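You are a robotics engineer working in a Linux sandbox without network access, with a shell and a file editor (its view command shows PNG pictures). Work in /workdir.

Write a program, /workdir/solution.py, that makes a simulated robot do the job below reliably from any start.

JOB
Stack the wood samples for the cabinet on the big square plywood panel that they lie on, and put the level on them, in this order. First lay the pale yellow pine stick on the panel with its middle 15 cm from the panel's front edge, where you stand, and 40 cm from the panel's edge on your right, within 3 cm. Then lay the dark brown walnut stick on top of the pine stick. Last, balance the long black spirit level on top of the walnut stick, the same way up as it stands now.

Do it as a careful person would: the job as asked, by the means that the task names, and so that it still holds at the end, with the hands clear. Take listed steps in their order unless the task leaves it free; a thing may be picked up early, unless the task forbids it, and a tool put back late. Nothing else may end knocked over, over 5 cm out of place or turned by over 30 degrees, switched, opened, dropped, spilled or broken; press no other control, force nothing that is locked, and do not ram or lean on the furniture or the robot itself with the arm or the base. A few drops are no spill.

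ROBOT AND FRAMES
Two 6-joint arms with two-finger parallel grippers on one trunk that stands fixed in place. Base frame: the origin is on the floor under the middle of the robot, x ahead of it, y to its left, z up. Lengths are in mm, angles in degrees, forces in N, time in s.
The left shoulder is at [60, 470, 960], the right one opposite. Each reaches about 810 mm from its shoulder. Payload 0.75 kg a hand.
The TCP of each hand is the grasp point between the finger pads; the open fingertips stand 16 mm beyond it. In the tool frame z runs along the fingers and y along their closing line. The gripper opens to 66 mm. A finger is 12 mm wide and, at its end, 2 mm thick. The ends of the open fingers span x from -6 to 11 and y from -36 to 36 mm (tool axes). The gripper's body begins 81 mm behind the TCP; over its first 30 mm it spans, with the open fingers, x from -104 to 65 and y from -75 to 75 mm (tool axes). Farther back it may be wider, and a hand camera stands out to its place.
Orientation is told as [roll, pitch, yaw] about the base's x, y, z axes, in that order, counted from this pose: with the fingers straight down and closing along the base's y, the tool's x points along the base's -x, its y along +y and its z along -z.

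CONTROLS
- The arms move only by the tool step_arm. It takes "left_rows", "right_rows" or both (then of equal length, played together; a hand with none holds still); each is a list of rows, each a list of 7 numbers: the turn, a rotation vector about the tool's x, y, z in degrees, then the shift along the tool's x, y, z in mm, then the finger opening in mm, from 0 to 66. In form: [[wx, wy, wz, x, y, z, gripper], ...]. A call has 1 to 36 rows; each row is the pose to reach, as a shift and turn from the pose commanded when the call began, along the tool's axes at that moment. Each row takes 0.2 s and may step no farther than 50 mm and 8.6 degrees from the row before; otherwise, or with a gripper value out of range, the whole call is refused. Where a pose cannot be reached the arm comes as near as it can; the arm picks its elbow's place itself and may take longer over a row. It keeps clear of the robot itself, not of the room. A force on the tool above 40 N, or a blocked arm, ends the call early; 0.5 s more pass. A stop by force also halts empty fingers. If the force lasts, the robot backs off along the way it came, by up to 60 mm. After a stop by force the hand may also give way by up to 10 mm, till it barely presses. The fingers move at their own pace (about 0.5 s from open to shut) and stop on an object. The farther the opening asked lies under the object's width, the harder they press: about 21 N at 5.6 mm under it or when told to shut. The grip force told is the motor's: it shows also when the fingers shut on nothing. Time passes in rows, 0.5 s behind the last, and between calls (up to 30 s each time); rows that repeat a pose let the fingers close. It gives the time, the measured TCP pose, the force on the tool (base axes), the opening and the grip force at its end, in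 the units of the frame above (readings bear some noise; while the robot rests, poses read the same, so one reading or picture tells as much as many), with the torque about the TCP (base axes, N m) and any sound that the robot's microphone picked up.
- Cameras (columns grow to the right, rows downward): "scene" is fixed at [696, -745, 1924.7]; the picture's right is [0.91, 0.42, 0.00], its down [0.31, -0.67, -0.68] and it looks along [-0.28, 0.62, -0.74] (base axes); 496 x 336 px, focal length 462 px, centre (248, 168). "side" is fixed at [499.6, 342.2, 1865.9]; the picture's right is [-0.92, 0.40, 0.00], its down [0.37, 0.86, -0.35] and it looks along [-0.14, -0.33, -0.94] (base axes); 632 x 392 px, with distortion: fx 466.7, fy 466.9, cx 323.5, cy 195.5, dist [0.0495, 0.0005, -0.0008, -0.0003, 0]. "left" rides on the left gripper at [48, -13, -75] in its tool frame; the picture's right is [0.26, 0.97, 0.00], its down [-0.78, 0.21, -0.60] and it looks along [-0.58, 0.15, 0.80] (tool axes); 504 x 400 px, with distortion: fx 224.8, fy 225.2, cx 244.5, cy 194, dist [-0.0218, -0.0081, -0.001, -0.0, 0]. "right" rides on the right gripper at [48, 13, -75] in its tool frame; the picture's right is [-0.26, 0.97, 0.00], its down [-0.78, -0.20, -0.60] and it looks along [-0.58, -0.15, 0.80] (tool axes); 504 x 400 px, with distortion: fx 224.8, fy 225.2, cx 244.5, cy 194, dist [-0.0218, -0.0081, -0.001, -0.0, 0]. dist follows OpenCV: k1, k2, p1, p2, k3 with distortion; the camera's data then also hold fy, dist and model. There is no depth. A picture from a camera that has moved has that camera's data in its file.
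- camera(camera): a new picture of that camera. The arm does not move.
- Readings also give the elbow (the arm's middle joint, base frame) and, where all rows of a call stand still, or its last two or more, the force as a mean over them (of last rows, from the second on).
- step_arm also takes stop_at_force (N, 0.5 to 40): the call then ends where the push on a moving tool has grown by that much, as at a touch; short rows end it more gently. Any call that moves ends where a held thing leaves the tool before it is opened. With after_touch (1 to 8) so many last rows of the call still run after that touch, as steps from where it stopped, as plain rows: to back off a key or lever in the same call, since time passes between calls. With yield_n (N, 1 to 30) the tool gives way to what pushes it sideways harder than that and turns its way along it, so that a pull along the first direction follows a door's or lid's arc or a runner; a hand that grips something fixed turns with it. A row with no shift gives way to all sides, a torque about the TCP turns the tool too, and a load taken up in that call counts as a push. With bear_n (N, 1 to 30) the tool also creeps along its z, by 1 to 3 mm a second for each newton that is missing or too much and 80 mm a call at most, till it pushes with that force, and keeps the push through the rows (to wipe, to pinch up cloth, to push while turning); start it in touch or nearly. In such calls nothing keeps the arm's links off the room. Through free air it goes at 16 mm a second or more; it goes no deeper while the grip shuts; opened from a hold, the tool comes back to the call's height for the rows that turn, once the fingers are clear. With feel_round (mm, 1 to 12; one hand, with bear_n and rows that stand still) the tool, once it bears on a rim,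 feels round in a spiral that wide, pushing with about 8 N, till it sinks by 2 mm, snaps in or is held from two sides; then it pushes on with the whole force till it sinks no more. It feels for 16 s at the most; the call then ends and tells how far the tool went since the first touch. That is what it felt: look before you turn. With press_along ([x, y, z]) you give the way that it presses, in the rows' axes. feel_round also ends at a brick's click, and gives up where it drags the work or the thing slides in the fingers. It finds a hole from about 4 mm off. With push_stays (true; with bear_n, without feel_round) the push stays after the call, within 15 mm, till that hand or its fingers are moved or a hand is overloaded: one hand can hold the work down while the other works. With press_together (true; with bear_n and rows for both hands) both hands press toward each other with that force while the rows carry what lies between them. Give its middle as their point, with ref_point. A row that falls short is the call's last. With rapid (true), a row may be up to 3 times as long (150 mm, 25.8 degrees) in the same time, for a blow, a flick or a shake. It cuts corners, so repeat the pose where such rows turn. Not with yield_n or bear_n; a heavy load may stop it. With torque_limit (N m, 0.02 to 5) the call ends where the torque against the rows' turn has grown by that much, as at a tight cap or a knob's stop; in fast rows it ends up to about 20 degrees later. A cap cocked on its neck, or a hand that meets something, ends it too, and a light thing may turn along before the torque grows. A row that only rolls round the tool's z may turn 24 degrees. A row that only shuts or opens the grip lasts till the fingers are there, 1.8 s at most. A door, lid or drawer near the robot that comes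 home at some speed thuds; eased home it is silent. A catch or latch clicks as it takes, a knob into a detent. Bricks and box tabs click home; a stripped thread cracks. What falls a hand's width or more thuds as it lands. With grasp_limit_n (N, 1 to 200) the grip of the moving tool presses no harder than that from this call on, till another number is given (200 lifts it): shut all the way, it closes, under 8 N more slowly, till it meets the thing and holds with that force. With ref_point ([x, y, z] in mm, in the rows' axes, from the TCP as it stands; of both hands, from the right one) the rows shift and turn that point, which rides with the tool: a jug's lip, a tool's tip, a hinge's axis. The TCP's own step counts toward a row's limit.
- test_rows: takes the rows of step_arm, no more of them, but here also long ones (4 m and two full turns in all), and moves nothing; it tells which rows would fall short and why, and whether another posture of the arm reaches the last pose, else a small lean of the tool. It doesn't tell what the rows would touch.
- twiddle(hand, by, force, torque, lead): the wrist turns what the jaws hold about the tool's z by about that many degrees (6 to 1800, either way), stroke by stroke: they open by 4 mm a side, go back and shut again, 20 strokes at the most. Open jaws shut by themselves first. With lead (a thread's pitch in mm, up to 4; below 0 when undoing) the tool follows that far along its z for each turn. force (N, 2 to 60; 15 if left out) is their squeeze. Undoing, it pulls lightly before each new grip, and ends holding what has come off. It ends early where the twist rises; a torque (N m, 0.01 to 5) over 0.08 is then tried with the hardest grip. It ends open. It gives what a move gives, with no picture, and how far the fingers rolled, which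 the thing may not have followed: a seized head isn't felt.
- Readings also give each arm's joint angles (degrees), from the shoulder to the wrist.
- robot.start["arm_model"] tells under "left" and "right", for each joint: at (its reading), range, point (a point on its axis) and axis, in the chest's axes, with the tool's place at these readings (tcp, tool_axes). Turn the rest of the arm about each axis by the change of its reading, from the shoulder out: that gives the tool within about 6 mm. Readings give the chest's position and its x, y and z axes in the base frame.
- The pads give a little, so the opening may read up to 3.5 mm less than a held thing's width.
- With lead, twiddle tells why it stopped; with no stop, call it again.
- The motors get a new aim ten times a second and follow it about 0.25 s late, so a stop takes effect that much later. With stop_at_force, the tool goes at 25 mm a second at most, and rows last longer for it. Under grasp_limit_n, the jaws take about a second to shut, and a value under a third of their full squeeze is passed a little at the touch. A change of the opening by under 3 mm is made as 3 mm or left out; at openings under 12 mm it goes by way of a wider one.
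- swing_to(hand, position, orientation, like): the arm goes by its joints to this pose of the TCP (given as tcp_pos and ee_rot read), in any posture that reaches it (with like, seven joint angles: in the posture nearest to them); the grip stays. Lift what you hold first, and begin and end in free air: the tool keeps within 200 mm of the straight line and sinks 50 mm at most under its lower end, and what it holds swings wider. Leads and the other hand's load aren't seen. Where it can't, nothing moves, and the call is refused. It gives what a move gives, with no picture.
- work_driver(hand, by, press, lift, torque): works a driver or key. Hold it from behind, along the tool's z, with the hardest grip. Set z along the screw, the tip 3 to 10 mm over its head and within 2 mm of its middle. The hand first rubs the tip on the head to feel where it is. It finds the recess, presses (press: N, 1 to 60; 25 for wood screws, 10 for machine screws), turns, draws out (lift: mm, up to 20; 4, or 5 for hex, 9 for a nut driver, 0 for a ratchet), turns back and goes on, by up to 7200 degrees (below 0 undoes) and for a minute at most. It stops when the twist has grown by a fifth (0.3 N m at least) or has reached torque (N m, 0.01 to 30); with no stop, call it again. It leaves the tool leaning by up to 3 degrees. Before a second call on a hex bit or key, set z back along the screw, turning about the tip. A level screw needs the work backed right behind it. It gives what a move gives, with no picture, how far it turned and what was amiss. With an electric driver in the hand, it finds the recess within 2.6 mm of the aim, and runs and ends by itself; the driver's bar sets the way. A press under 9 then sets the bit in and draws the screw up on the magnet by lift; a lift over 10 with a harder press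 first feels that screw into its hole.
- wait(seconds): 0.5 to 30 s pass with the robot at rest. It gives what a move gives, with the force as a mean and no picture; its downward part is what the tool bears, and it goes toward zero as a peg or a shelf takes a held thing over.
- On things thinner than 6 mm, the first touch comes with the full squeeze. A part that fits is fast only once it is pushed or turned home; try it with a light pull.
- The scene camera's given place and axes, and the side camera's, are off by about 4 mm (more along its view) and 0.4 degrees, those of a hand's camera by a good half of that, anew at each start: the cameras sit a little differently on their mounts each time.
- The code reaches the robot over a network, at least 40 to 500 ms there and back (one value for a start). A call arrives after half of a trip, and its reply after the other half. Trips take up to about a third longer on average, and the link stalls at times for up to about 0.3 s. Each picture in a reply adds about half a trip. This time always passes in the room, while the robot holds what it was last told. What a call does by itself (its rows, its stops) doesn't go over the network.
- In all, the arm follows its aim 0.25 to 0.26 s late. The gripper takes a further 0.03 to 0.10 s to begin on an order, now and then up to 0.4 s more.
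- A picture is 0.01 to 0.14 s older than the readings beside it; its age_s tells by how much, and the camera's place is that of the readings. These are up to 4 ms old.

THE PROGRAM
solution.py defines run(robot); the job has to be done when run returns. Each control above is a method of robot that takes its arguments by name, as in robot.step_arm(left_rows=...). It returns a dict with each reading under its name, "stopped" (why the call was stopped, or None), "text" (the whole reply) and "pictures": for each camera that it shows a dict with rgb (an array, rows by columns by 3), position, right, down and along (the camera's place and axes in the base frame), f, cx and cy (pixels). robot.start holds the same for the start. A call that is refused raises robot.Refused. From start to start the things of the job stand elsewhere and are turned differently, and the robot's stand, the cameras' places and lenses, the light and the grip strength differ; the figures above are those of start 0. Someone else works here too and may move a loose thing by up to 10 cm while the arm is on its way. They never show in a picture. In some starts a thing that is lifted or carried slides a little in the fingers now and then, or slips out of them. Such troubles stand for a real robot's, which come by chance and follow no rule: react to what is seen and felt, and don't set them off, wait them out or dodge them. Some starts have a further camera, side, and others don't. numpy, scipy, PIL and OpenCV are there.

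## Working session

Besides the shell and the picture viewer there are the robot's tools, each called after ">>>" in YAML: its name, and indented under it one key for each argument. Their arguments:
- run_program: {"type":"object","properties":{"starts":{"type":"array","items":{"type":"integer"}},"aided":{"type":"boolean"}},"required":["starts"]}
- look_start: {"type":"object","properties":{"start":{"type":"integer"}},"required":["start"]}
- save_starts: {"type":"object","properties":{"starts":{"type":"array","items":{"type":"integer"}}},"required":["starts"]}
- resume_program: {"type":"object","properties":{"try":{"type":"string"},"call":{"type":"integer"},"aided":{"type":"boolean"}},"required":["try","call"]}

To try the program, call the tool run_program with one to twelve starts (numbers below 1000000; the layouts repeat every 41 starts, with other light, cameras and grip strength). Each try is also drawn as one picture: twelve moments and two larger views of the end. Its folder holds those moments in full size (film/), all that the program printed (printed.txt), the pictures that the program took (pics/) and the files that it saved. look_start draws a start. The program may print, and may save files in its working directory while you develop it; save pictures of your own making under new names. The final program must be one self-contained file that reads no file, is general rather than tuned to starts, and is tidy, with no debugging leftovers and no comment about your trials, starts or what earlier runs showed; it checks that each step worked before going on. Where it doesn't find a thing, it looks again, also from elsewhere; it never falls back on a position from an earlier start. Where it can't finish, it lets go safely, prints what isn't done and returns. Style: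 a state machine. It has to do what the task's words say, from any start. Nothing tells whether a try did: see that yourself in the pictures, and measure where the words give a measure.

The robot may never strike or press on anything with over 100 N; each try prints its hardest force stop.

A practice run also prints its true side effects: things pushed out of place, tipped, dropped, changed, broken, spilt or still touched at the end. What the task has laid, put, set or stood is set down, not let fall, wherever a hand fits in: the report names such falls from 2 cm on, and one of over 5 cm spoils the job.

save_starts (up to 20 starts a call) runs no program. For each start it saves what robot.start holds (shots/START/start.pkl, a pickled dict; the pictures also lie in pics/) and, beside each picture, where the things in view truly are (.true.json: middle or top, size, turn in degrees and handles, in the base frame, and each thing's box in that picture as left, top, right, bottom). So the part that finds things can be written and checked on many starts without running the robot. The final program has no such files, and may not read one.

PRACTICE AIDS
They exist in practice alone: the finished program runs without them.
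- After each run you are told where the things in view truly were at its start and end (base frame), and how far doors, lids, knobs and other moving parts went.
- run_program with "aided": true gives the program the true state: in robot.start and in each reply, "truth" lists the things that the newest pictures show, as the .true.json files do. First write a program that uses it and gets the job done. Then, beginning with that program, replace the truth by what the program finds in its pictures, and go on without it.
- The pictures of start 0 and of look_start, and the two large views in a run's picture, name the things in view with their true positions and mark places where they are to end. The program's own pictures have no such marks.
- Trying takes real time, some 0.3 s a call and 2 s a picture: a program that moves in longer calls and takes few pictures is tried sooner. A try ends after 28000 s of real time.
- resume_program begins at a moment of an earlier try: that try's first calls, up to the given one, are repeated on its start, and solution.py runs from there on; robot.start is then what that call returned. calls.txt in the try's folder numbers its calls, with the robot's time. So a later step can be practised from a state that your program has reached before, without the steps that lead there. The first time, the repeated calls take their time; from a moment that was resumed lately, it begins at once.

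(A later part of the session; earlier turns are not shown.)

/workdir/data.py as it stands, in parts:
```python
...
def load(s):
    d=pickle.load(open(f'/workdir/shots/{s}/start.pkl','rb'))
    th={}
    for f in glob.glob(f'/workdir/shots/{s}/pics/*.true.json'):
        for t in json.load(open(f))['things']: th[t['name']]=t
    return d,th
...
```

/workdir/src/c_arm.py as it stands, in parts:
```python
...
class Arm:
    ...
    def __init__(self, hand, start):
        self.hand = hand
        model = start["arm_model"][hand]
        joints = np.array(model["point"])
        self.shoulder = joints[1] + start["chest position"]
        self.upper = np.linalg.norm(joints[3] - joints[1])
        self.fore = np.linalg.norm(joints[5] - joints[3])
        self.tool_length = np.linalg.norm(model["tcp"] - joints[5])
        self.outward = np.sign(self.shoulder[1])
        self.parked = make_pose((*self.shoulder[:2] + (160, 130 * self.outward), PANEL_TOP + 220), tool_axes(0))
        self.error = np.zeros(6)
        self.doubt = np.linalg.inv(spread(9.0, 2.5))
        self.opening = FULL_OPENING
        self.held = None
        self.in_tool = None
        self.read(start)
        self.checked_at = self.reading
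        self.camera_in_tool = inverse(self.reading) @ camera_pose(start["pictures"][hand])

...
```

View /workdir/runs/017_start66/film.png

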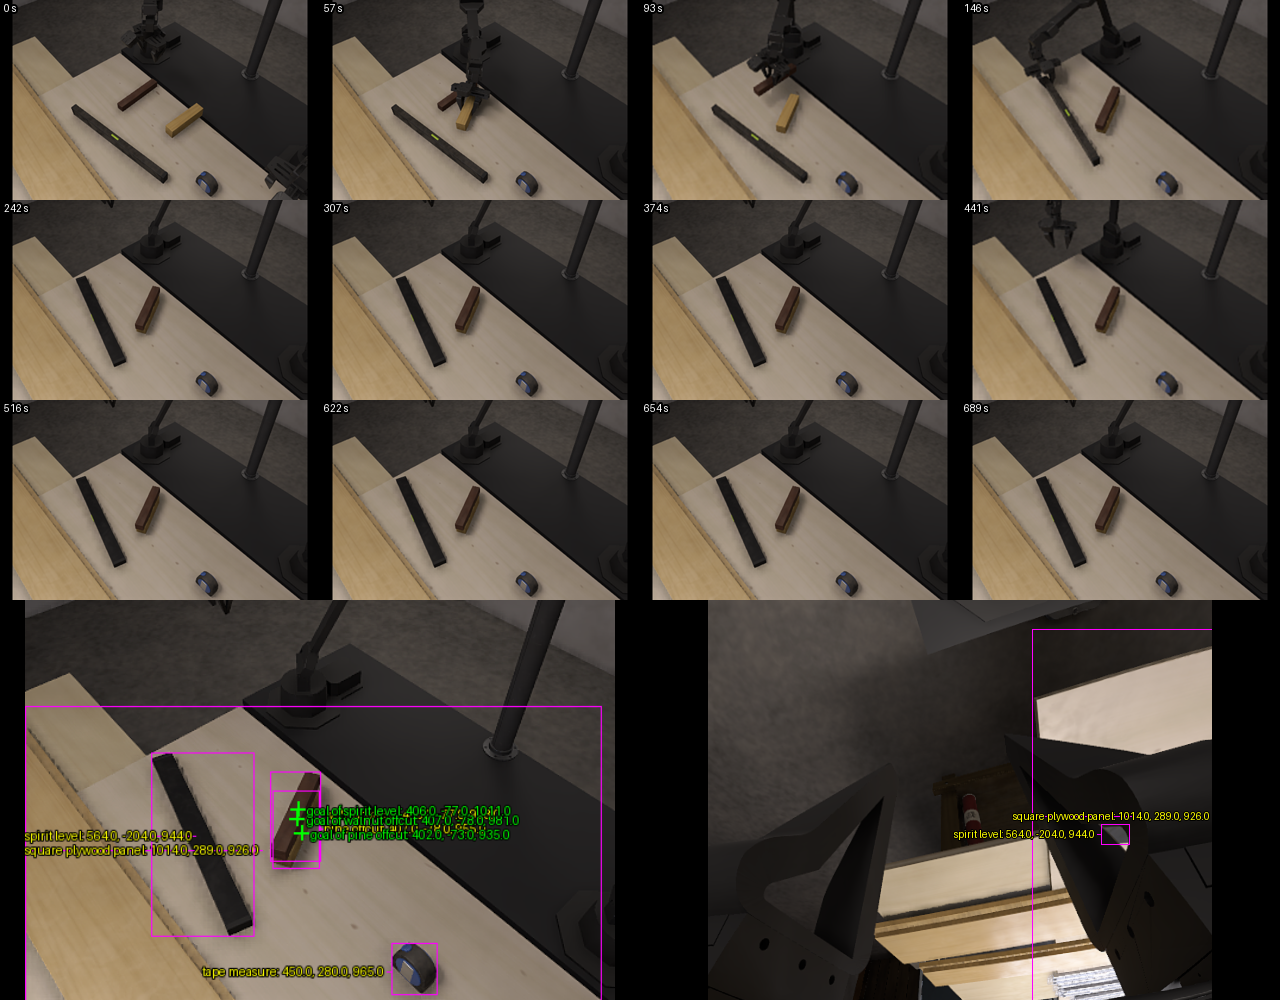

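```bash
cd /workdir && sed -n '155,200p' runs/017_start66/trace.txt | cut -c1-290; echo; echo ======; sed -n '155,188p' runs/017_start69/trace.txt | cut -c1-290
```

```text
   #118 t163 r n6 g54 [484.3, -396.6, 1070.1] [-1.3, -21.7, 75.5] F [-0.2, 0.3, -9.3] w 53.8 0.2   
   #119 t166 r n13 g54 [217.1, -597.5, 1154.4] [3.6, -2.0, 0.4] F [2.7, -2.0, -6.4] w 53.8 0.0   
 SURVEY[16] 0.3s corner True goal [404.4 -83.4] l(532,-200,955|76.2) w(406,-79,993|31.3) p(406,-80,955|31.0)  TRUTH p(407,-78,955|31.0 t0.0) w(406,-77,993|31.0 t0.0) l(530,-199,955|76.0 t0.0)
PLAN 
 PLAN 1.0s
    level R lift s0 p24 r0 o54/54 (531,-200,76)->(405,-78,31) z118 c1.3
APPROACH 
   #121 t170 r n8 g54 [383.5, -382.4, 1116.3] [1.1, -14.5, 41.0] F [-12.4, -2.8, -8.1] w 53.8 0.1   
   #122 t172 r n8 g54 [533.0, -195.3, 1086.8] [-0.1, -26.3, 77.1] F [-24.2, -10.8, -12.6] w 53.8 0.0   
   #123 t174 r n3 g54 [535.1, -194.5, 1019.6] [1.8, -25.2, 76.4] F [26.5, 11.1, 6.2] w 53.8 0.0   
 LOOK[17] 0.4s [] err [-2.6 -4.9 -1.2 -2.3 -0.0 -0.4] sd [1.3 2.4 2.0 0.5 0.4 0.3] l(532,-200,955|76.2) w(406,-79,993|31.3) p(406,-80,955|31.0)  TRUTH p(407,-78,955|31.0 t0.0) w(406,-77,993|31.0 t0.0) l(530,-199,955|76.0 t0.0)
   #126 t176 r n2 g54 [535.8, -193.8, 1005.6] [0.8, -26.1, 76.3] F [26.1, 10.8, 4.2] w 53.8 0.2   
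 LOOK[18] 0.4s [] err [-2.7 -5.3 -1.1 -2.3 -0.0 -0.4] sd [1.6 2.3 2.0 0.5 0.4 0.3] l(532,-200,955|76.1) w(406,-79,993|31.3) p(406,-80,955|31.0)  TRUTH p(407,-78,955|31.0 t0.0) w(406,-77,993|31.0 t0.0) l(530,-199,955|76.0 t0.0)
GRASP 
   #128 t178 r n4 g54 [535.7, -195.3, 981.9] [0.4, -26.4, 76.6] F [21.6, 9.4, 3.6] w 53.8 0.1   
   #129 t180 r n5 g54 [535.4, -196.1, 970.3] [0.1, -26.6, 76.3] F [18.1, 5.7, 4.2] w 53.8 0.1   
   #130 t181 r n2 g54 [534.8, -195.8, 969.1] [0.1, -26.5, 76.2] F [3.7, 1.7, -0.7] w 53.8 0.0   
   #131 t182 r n2 g54 [532.6, -195.4, 968.5] [0.6, -26.2, 76.3] F [-6.8, -3.0, -3.1] w 53.8 0.1   
   #132 t183 r n2 g54 [532.5, -194.9, 968.7] [0.5, -26.2, 76.4] F [-13.5, -6.6, -1.8] w 53.8 0.0   
   #133 t184 r n4 g0 [532.7, -194.8, 968.7] [0.5, -26.2, 76.4] F [-11.8, -5.4, 0.5] w 23.7 31.8   
LIFT [  43.6 -167.8  -76.4   -0.1   -0.0   44.9]
   #134 t187 r n10 g0 [532.8, -193.8, 1069.4] [0.3, -26.6, 76.5] F [13.1, 5.8, 9.0] w 0.0 25.3 stopped in row 8 (right hand): the held thing left the tool; the commanded pose is now the measured one  
UPSET the right arm stopped: stopped in row 8 (right hand): the held thing left the tool; the commanded pose is now the measured one
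RECOVER [  44.3 -166.9   24.3   -0.1   -0.5   45.0]
   #135 t189 r n4 g54 [533.1, -193.7, 1067.9] [0.3, -26.6, 76.4] F [12.9, 5.1, 8.1] w 54.0 0.0   
SURVEY 
   #136 t191 r n8 g54 [368.7, -408.6, 1113.5] [2.3, -12.8, 35.6] F [14.8, 2.5, 6.0] w 54.0 0.1   
   #137 t194 r n8 g54 [216.0, -594.6, 1153.8] [3.0, -0.5, 0.1] F [-1.6, 4.7, -10.4] w 54.0 0.0   
 SURVEY[19] 5.0s corner True goal [404.4 -83.4] w(406,-79,993|31.3) p(406,-80,955|30.9)  TRUTH p(407,-78,955|31.0 t0.0) w(406,-77,993|31.0 t0.0) l(563,-207,944|76.0 t90.0)
PLAN 
SEARCH 
   #139 t201 r n6 g54 [258.1, -448.6, 1217.0] [1.4, -12.8, 24.9] F [-7.8, -2.3, -11.8] w 54.0 0.1   
 SURVEY[20] 5.5s corner True goal [404.9 -83.8] w(404,-79,993|30.7) p(407,-80,955|30.8) l(574,-211,955|76.2)  TRUTH p(407,-78,955|31.0 t0.0) w(406,-77,993|31.0 t0.0) l(563,-207,944|76.0 t90.0)
   #142 t209 r n6 g54 [252.5, -595.5, 1155.6] [3.1, 3.3, 2.4] F [-2.0, 2.4, 2.4] w 54.0 0.0   
PLAN 
 PLAN 0.9s
    level R lift s-18 p24 r0 o54/54 (574,-210,76)->(404,-79,30) z118 c1.5
APPROACH 
   #143 t212 r n8 g54 [434.0, -400.9, 1109.6] [5.6, -11.1, 41.5] F [-15.1, -1.8, -8.8] w 54.0 0.1   
   #144 t214 r n8 g54 [548.5, -243.1, 1079.2] [5.2, -25.6, 76.2] F [-27.3, -8.8, -11.4] w 54.0 0.1   
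   #145 t216 r n4 g54 [576.4, -234.5, 1035.8] [5.1, -25.7, 76.4] F [-14.6, -4.7, -1.1] w 54.0 0.1   
 LOOK[21] 0.4s [] err [-6.7 -1.9 12.2 -4.8 -2.3 -1.6] sd [1.9 5.1 3.6 0.8 0.7 0.3] w(405,-79,993|31.1) p(407,-80,955|31.3) l(574,-210,955|76.0)  TRUTH p(407,-78,955|31.0 t0.0) w(406,-77,993|31.0 t0.0) l(563,-207,944|76.0 t90.0)
   #148 t218 r n4 g54 [581.3, -225.3, 976.7] [4.8, -27.5, 75.4] F [29.1, 6.2, 8.2] w 54.0 0.0   
   #149 t220 r n3 g54 [575.6, -224.8, 985.8] [4.4, -27.8, 75.8] F [30.6, 8.7, 3.4] w 54.0 0.1   
   #150 t221 r n2 g54 [574.2, -226.2, 990.6] [4.3, -28.0, 75.9] F [14.6, 4.5, -2.9] w 54.0 0.1   
 LOOK[22] 0.2s [] err [-4.8 -2.7 11.2 -4.9 -2.3 -1.5] sd [2.2 5.3 3.5 0.9 0.7 0.4] w(405,-79,993|31.1) p(406,-80,955|31.3) l(573,-210,955|75.8)  TRUTH p(407,-78,955|31.0 t0.0) w(406,-77,993|31.0 t0.0) l(563,-207,944|76.0 t90.0)

======
   #116 t156 l n6 g62 [455.8, 14.1, 1023.1] [-1.3, -31.5, -49.0] F [-13.7, 17.2, -8.3] w 62.2 0.1   
   #117 t157 l n3 g62 [456.4, 13.1, 1030.4] [-1.2, -31.9, -49.1] F [-11.8, 13.9, -8.5] w 62.2 0.0   
SURVEY 
   #118 t158 l n4 g62 [455.1, 14.2, 1072.5] [-1.2, -32.5, -49.2] F [-17.9, 20.3, -12.0] w 62.2 0.1   
   #119 t161 l n9 g62 [341.9, 302.6, 1102.8] [-1.3, -15.1, -24.2] F [11.6, -8.3, 7.1] w 62.2 0.0   
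   #120 t163 l n9 g62 [222.2, 604.5, 1144.9] [-1.5, 1.4, -0.4] F [-6.2, -7.3, -12.8] w 62.2 0.1   
 SURVEY[16] 0.3s corner True goal [450.2  14.3] l(636,-12,955|86.9) w(446,12,993|-50.1) p(449,13,955|-50.5)  TRUTH p(452,15,955|-51.0 t0.0) w(449,15,993|-50.0 t0.0) l(638,-9,955|-93.0 t0.0)
PLAN 
 PLAN 1.0s
    level L drag s-206 p18 r28 o54/54 (636,-12,-93)->(535,100,-59) z0 c1.9
    level L lift s-18 p34 r0 o54/54 (535,100,-59)->(446,12,-50) z118 c1.5
APPROACH 
   #122 t167 l n9 g54 [416.1, 401.6, 1113.0] [11.5, -6.8, -49.2] F [-13.9, 4.5, -9.5] w 54.1 0.0   
   #123 t170 l n10 g54 [605.8, 203.9, 1073.9] [26.9, -15.9, -101.0] F [-28.1, 12.8, -12.0] w 54.1 0.0   
   #124 t171 l n4 g54 [615.8, 193.7, 1030.9] [28.0, -16.6, -101.6] F [5.8, -2.1, 7.4] w 54.1 0.0   
 LOOK[17] 0.4s [] err [-0.9 -1.2  4.0  0.4 -2.1  0.1] sd [1.8 1.4 2.5 0.4 1.0 0.3] l(636,-12,955|-93.1) w(446,12,993|-50.1) p(449,13,955|-50.5)  TRUTH p(452,15,955|-51.0 t0.0) w(449,15,993|-50.0 t0.0) l(638,-9,955|-93.0 t0.0)
   #127 t173 l n4 g54 [623.2, 193.1, 995.9] [26.8, -17.1, -101.6] F [2.3, -2.0, 6.2] w 54.1 0.1   
 LOOK[18] 0.3s [] err [-2.1 -0.5  6.1  0.7 -1.9  0.2] sd [1.6 1.4 0.7 0.2 0.5 0.3] l(636,-12,955|-93.2) w(447,12,993|-50.1) p(449,13,955|-50.5)  TRUTH p(452,15,955|-51.0 t0.0) w(449,15,993|-50.0 t0.0) l(638,-9,955|-93.0 t0.0)
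   #129 t175 l n2 g54 [626.1, 194.7, 992.0] [27.1, -16.9, -101.7] F [-0.9, -0.3, 5.8] w 54.1 0.2   
GRASP 
   #130 t176 l n4 g54 [639.6, 194.5, 978.1] [28.5, -17.1, -101.9] F [-20.4, 8.3, 2.6] w 54.9 1.8   
   #131 t178 l n6 g54 [647.2, 195.3, 960.6] [28.2, -17.2, -101.7] F [-8.9, 2.9, 8.5] w 53.5 0.1   
   #132 t179 l n2 g54 [646.8, 195.4, 960.5] [27.8, -17.2, -101.4] F [-19.5, 9.2, 3.7] w 53.1 0.1   
   #133 t180 l n2 g54 [646.8, 195.4, 960.4] [27.8, -17.2, -101.4] F [13.3, -3.6, 16.2] w 53.2 0.0   
   #134 t181 l n2 g54 [646.5, 195.1, 960.3] [27.8, -17.0, -101.7] F [-3.5, 4.0, 11.1] w 52.9 0.0   
   #135 t183 l n4 g0 [642.7, 191.8, 947.4] [26.3, -16.3, -102.0] F [-2.1, 1.5, 7.2] w 0.0 25.5   
UPSET the level is not in the fingers
RECOVER 
   #136 t185 l n4 g54 [646.1, 193.1, 960.6] [28.0, -16.6, -102.3] F [-0.7, 1.6, 3.8] w 53.4 0.1   
SURVEY 
   #137 t187 l n8 g54 [625.2, 198.3, 1018.8] [23.0, -15.5, -101.4] F [31.8, -14.9, 6.9] w 54.3 0.0   
   #138 t189 l n5 g54 [622.0, 200.8, 1065.8] [27.7, -16.5, -102.2] F [31.1, -13.8, 9.8] w 54.3 0.0   
   #139 t191 l n9 g54 [420.0, 400.2, 1113.6] [12.8, -9.2, -50.3] F [15.1, -4.7, 7.6] w 54.3 0.1   
   #140 t194 l n10 g54 [216.5, 602.7, 1143.6] [-2.1, 1.8, 0.0] F [-1.2, -2.4, -10.6] w 54.3 0.1   
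```

```bash
cd /workdir && for f in $(grep -l "left the tool" runs/01[0-7]*/trace.txt); do echo "== $f"; grep -n -B6 -m1 "UPSET.*left the tool" $f | cut -c1-200 | grep -v "^.*off \["; grep -B60 -m1 "UPSET.*left the tool" $f | grep -A1 " PLAN " | tail -1; done; grep -c "slid down" runs/01[0-7]*/trace.txt | grep -v ":0"
```

```text
== runs/012_start18/trace.txt
150-   #124 t152 r n2 g54 [519.2, -87.0, 974.2] [1.0, -37.7, 92.5] F [17.8, 8.3, 2.9] w 54.2 0.0   
151-   #125 t154 r n2 g54 [519.4, -87.2, 974.2] [0.9, -37.6, 92.6] F [-1.9, -1.4, -3.4] w 54.2 0.1   
152-   #126 t154 r n2 g54 [519.2, -86.9, 976.6] [1.1, -37.6, 92.5] F [-19.4, -11.0, -7.4] w 54.2 0.1   
153-   #127 t156 r n4 g0 [518.9, -87.2, 976.6] [1.3, -37.4, 92.3] F [-20.6, -11.9, -2.3] w 23.8 24.6   
154-LIFT [ -20.5 -110.7  -76.4   -0.1   -0.0   -0.1]
155-   #128 t158 r n9 g0 [517.7, -88.2, 1054.6] [0.3, -37.9, 92.9] F [8.9, 3.8, 5.3] w 0.0 20.1 stopped in row 6 (right hand): the held thing left the tool; the commanded pose is now the measured one 
156:UPSET the right arm stopped: stopped in row 6 (right hand): the held thing left the tool; the commanded pose is now the measured one
    level R lift s-36 p34 r0 o54/54 (510,-47,90)->(398,-26,90) z110 c1.7
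== runs/014_start57/trace.txt
215-   #155 t272 l n6 g54 [539.9, 149.4, 968.2] [1.4, -23.9, -30.9] F [4.2, -3.0, 0.5] w 53.8 0.0   
216-   #156 t273 l n2 g54 [539.7, 149.6, 968.0] [1.5, -23.8, -30.9] F [-12.2, 8.1, -3.2] w 53.8 0.1   
217-   #157 t274 l n2 g54 [540.6, 150.8, 964.1] [1.9, -23.3, -30.6] F [-8.8, 5.9, 0.0] w 53.8 0.1   
218-   #158 t276 l n4 g0 [540.1, 150.2, 964.1] [1.9, -23.2, -30.7] F [-17.2, 11.8, 0.3] w 23.7 33.0   
219-LIFT [-105.0  143.5    0.0    0.2    0.1   60.2]
220-   #159 t278 l n10 g0 [540.9, 149.9, 1046.7] [2.0, -22.9, -30.5] F [-1.2, 0.7, 0.1] w 0.0 25.8 stopped in row 7 (left hand): the held thing left the tool; the commanded pose is now the measured on
221:UPSET the left arm stopped: stopped in row 7 (left hand): the held thing left the tool; the commanded pose is now the measured one
    level L lift s0 p24 r0 o54/54 (538,154,-29)->(395,50,-90) z117 c1.6
== runs/014_start62/trace.txt
166-   #125 t174 r n2 g54 [513.8, -88.9, 972.3] [-1.4, -35.0, 92.1] F [-9.2, -5.7, 0.8] w 53.6 0.0   
167-   #126 t176 r n2 g54 [515.0, -88.0, 968.6] [-1.4, -35.0, 92.0] F [-4.1, -2.0, 2.3] w 53.6 0.0   
168-   #127 t177 r n2 g54 [515.3, -88.6, 962.6] [-0.8, -34.6, 91.7] F [0.7, -0.1, 3.9] w 53.6 0.0   
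169-   #128 t178 r n4 g0 [515.1, -88.7, 962.4] [-0.7, -34.6, 91.6] F [-5.0, -3.9, 2.4] w 23.6 25.8   
170-LIFT [-62.1 -95.5 -76.4   0.0  -0.0 -20.9]
171-   #129 t181 r n10 g0 [513.0, -88.7, 1054.5] [0.0, -34.5, 91.3] F [9.1, 4.9, 5.3] w 0.0 19.5 stopped in row 8 (right hand): the held thing left the tool; the commanded pose is now the measured one
172:UPSET the right arm stopped: stopped in row 8 (right hand): the held thing left the tool; the commanded pose is now the measured one
    level R lift s-36 p34 r0 o54/54 (509,-50,88)->(400,-23,109) z118 c2.3
== runs/017_start66/trace.txt
171-   #130 t181 r n2 g54 [534.8, -195.8, 969.1] [0.1, -26.5, 76.2] F [3.7, 1.7, -0.7] w 53.8 0.0   
172-   #131 t182 r n2 g54 [532.6, -195.4, 968.5] [0.6, -26.2, 76.3] F [-6.8, -3.0, -3.1] w 53.8 0.1   
173-   #132 t183 r n2 g54 [532.5, -194.9, 968.7] [0.5, -26.2, 76.4] F [-13.5, -6.6, -1.8] w 53.8 0.0   
174-   #133 t184 r n4 g0 [532.7, -194.8, 968.7] [0.5, -26.2, 76.4] F [-11.8, -5.4, 0.5] w 23.7 31.8   
175-LIFT [  43.6 -167.8  -76.4   -0.1   -0.0   44.9]
176-   #134 t187 r n10 g0 [532.8, -193.8, 1069.4] [0.3, -26.6, 76.5] F [13.1, 5.8, 9.0] w 0.0 25.3 stopped in row 8 (right hand): the held thing left the tool; the commanded pose is now the measured o
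177:UPSET the right arm stopped: stopped in row 8 (right hand): the held thing left the tool; the commanded pose is now the measured one
    level R lift s0 p24 r0 o54/54 (531,-200,76)->(405,-78,31) z118 c1.3
== runs/017_start69/trace.txt
432-   #318 t497 l n5 g54 [663.7, 191.8, 982.3] [38.3, -14.6, -100.8] F [-26.8, 11.8, -6.0] w 54.3 0.0   
433-   #319 t500 l n8 g54 [676.7, 189.1, 962.1] [37.8, -15.0, -100.9] F [-27.2, 10.8, 0.1] w 54.1 0.0   
434-   #320 t501 l n2 g54 [677.0, 189.1, 962.0] [37.8, -15.0, -100.6] F [7.0, -3.2, 13.0] w 53.9 0.2   
435-   #321 t502 l n2 g54 [676.7, 189.2, 961.6] [38.3, -15.1, -100.6] F [23.6, -9.8, 18.3] w 52.9 0.1   
436-   #322 t503 l n2 g54 [675.9, 189.6, 961.4] [38.1, -15.4, -100.9] F [-4.2, 0.9, 11.5] w 52.0 0.1   
437-   #323 t504 l n4 g0 [674.3, 189.1, 967.4] [38.2, -15.1, -101.3] F [17.7, -7.9, 5.1] w 0.0 25.0 stopped in row 2 (left hand): the held thing left the tool; the commanded pose is now the measured o
438:UPSET the left arm stopped: stopped in row 2 (left hand): the held thing left the tool; the commanded pose is now the measured one
    level L drag s-206 p18 r41 o54/54 (698,-17,-90)->(605,300,-75) z0 c3.0
runs/012_start18/trace.txt:1
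runs/012_start27/trace.txt:1
runs/014_start63/trace.txt:1
```

```bash
cd /workdir && for f in runs/01[0-7]*/trace.txt; do grep -A1 " PLAN " $f | grep " drag " | awk -v f=$f '{print $1,$6,$7,f}'; done | awk '{r=$2; sub("r-?","",r); if (r>=28) print; c[$1" "r]++} END{for(k in c) print "count",k,c[k]}'; ls runs/017_start66/pics | head -80 | tr '\n' ' '
```

```text
level r-28 o54/54 runs/011_start17/trace.txt
level r-28 o54/54 runs/011_start7/trace.txt
level r41 o54/54 runs/011_start8/trace.txt
level r28 o54/54 runs/012_start19/trace.txt
level r-41 o54/54 runs/012_start23/trace.txt
level r28 o54/54 runs/012_start28/trace.txt
level r41 o54/54 runs/013_start49/trace.txt
level r-28 o54/54 runs/014_start58/trace.txt
level r28 o54/54 runs/014_start60/trace.txt
level r-41 o54/54 runs/014_start64/trace.txt
level r28 o54/54 runs/017_start69/trace.txt
level r41 o54/54 runs/017_start69/trace.txt
level r-28 o54/54 runs/017_start69/trace.txt
level r41 o54/54 runs/017_start69/trace.txt
level r-28 o54/54 runs/017_start69/trace.txt
level r41 o54/54 runs/017_start69/trace.txt
level r-28 o54/54 runs/017_start69/trace.txt
level r-41 o54/54 runs/017_start69/trace.txt
count level 28 10
count level 0 47
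count pine 14 1
count walnut 14 6
count level 41 8
count pine 0 14
count level 14 22
count walnut 0 19
000_left.json 000_left.png 000_right.json 000_right.png 000_scene.json 000_scene.png 000_side.json 000_side.png 004_scene.json 004_scene.png 006_scene.json 006_scene.png 007_right.json 007_right.png 013_right.json 013_right.png 014_scene.json 014_scene.png 020_right.json 020_right.png 034_right.json 034_right.png 035_scene.json 035_scene.png 037_right.json 037_right.png 042_right.json 042_right.png 044_right.json 044_right.png 045_right.json 045_right.png 046_scene.json 046_scene.png 050_right.json 050_right.png 051_scene.json 051_scene.png 065_scene.json 065_scene.png 069_right.json 069_right.png 070_scene.json 070_scene.png 072_right.json 072_right.png 080_right.json 080_right.png 081_scene.json 081_scene.png 083_right.json 083_right.png 085_right.json 085_right.png 086_right.json 086_right.png 088_scene.json 088_scene.png 090_right.json 090_right.png 091_scene.json 091_scene.png 101_scene.json 101_scene.png 106_right.json 106_right.png 107_scene.json 107_scene.png 112_right.json 112_right.png 141_scene.json 141_scene.png 145_right.json 145_right.png 146_scene.json 146_scene.png 148_right.json 148_right.png 160_scene.json 160_scene.png 
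```

```bash
cd /workdir && cat > t26.py <<'EOF'
import sys,pickle,numpy as np,cv2
# sheet of pictures from a log: RUN calls...
log=pickle.load(open(f'runs/{sys.argv[1]}/log.pkl','rb'))
ims=[]
for c in sys.argv[2:]:
    for n,p in log[int(c)][2]['pictures'].items():
        im=cv2.resize(p['rgb'][...,::-1],None,fx=1.5,fy=1.5,interpolation=cv2.INTER_CUBIC)
        o=np.zeros((600,756,3),np.uint8); o[:im.shape[0],:min(756,im.shape[1])]=im[:600,:756]
        cv2.putText(o,f'{c} {n}',(5,18),0,0.6,(0,255,255),1); ims.append(o)
while len(ims)%2: ims.append(np.zeros_like(ims[0]))
cv2.imwrite('v/a.png',np.vstack([np.hstack(ims[i:i+2]) for i in range(0,len(ims),2)]))
EOF
python t26.py 017_start66 138 141 146 151
```

```text
(no output)
```

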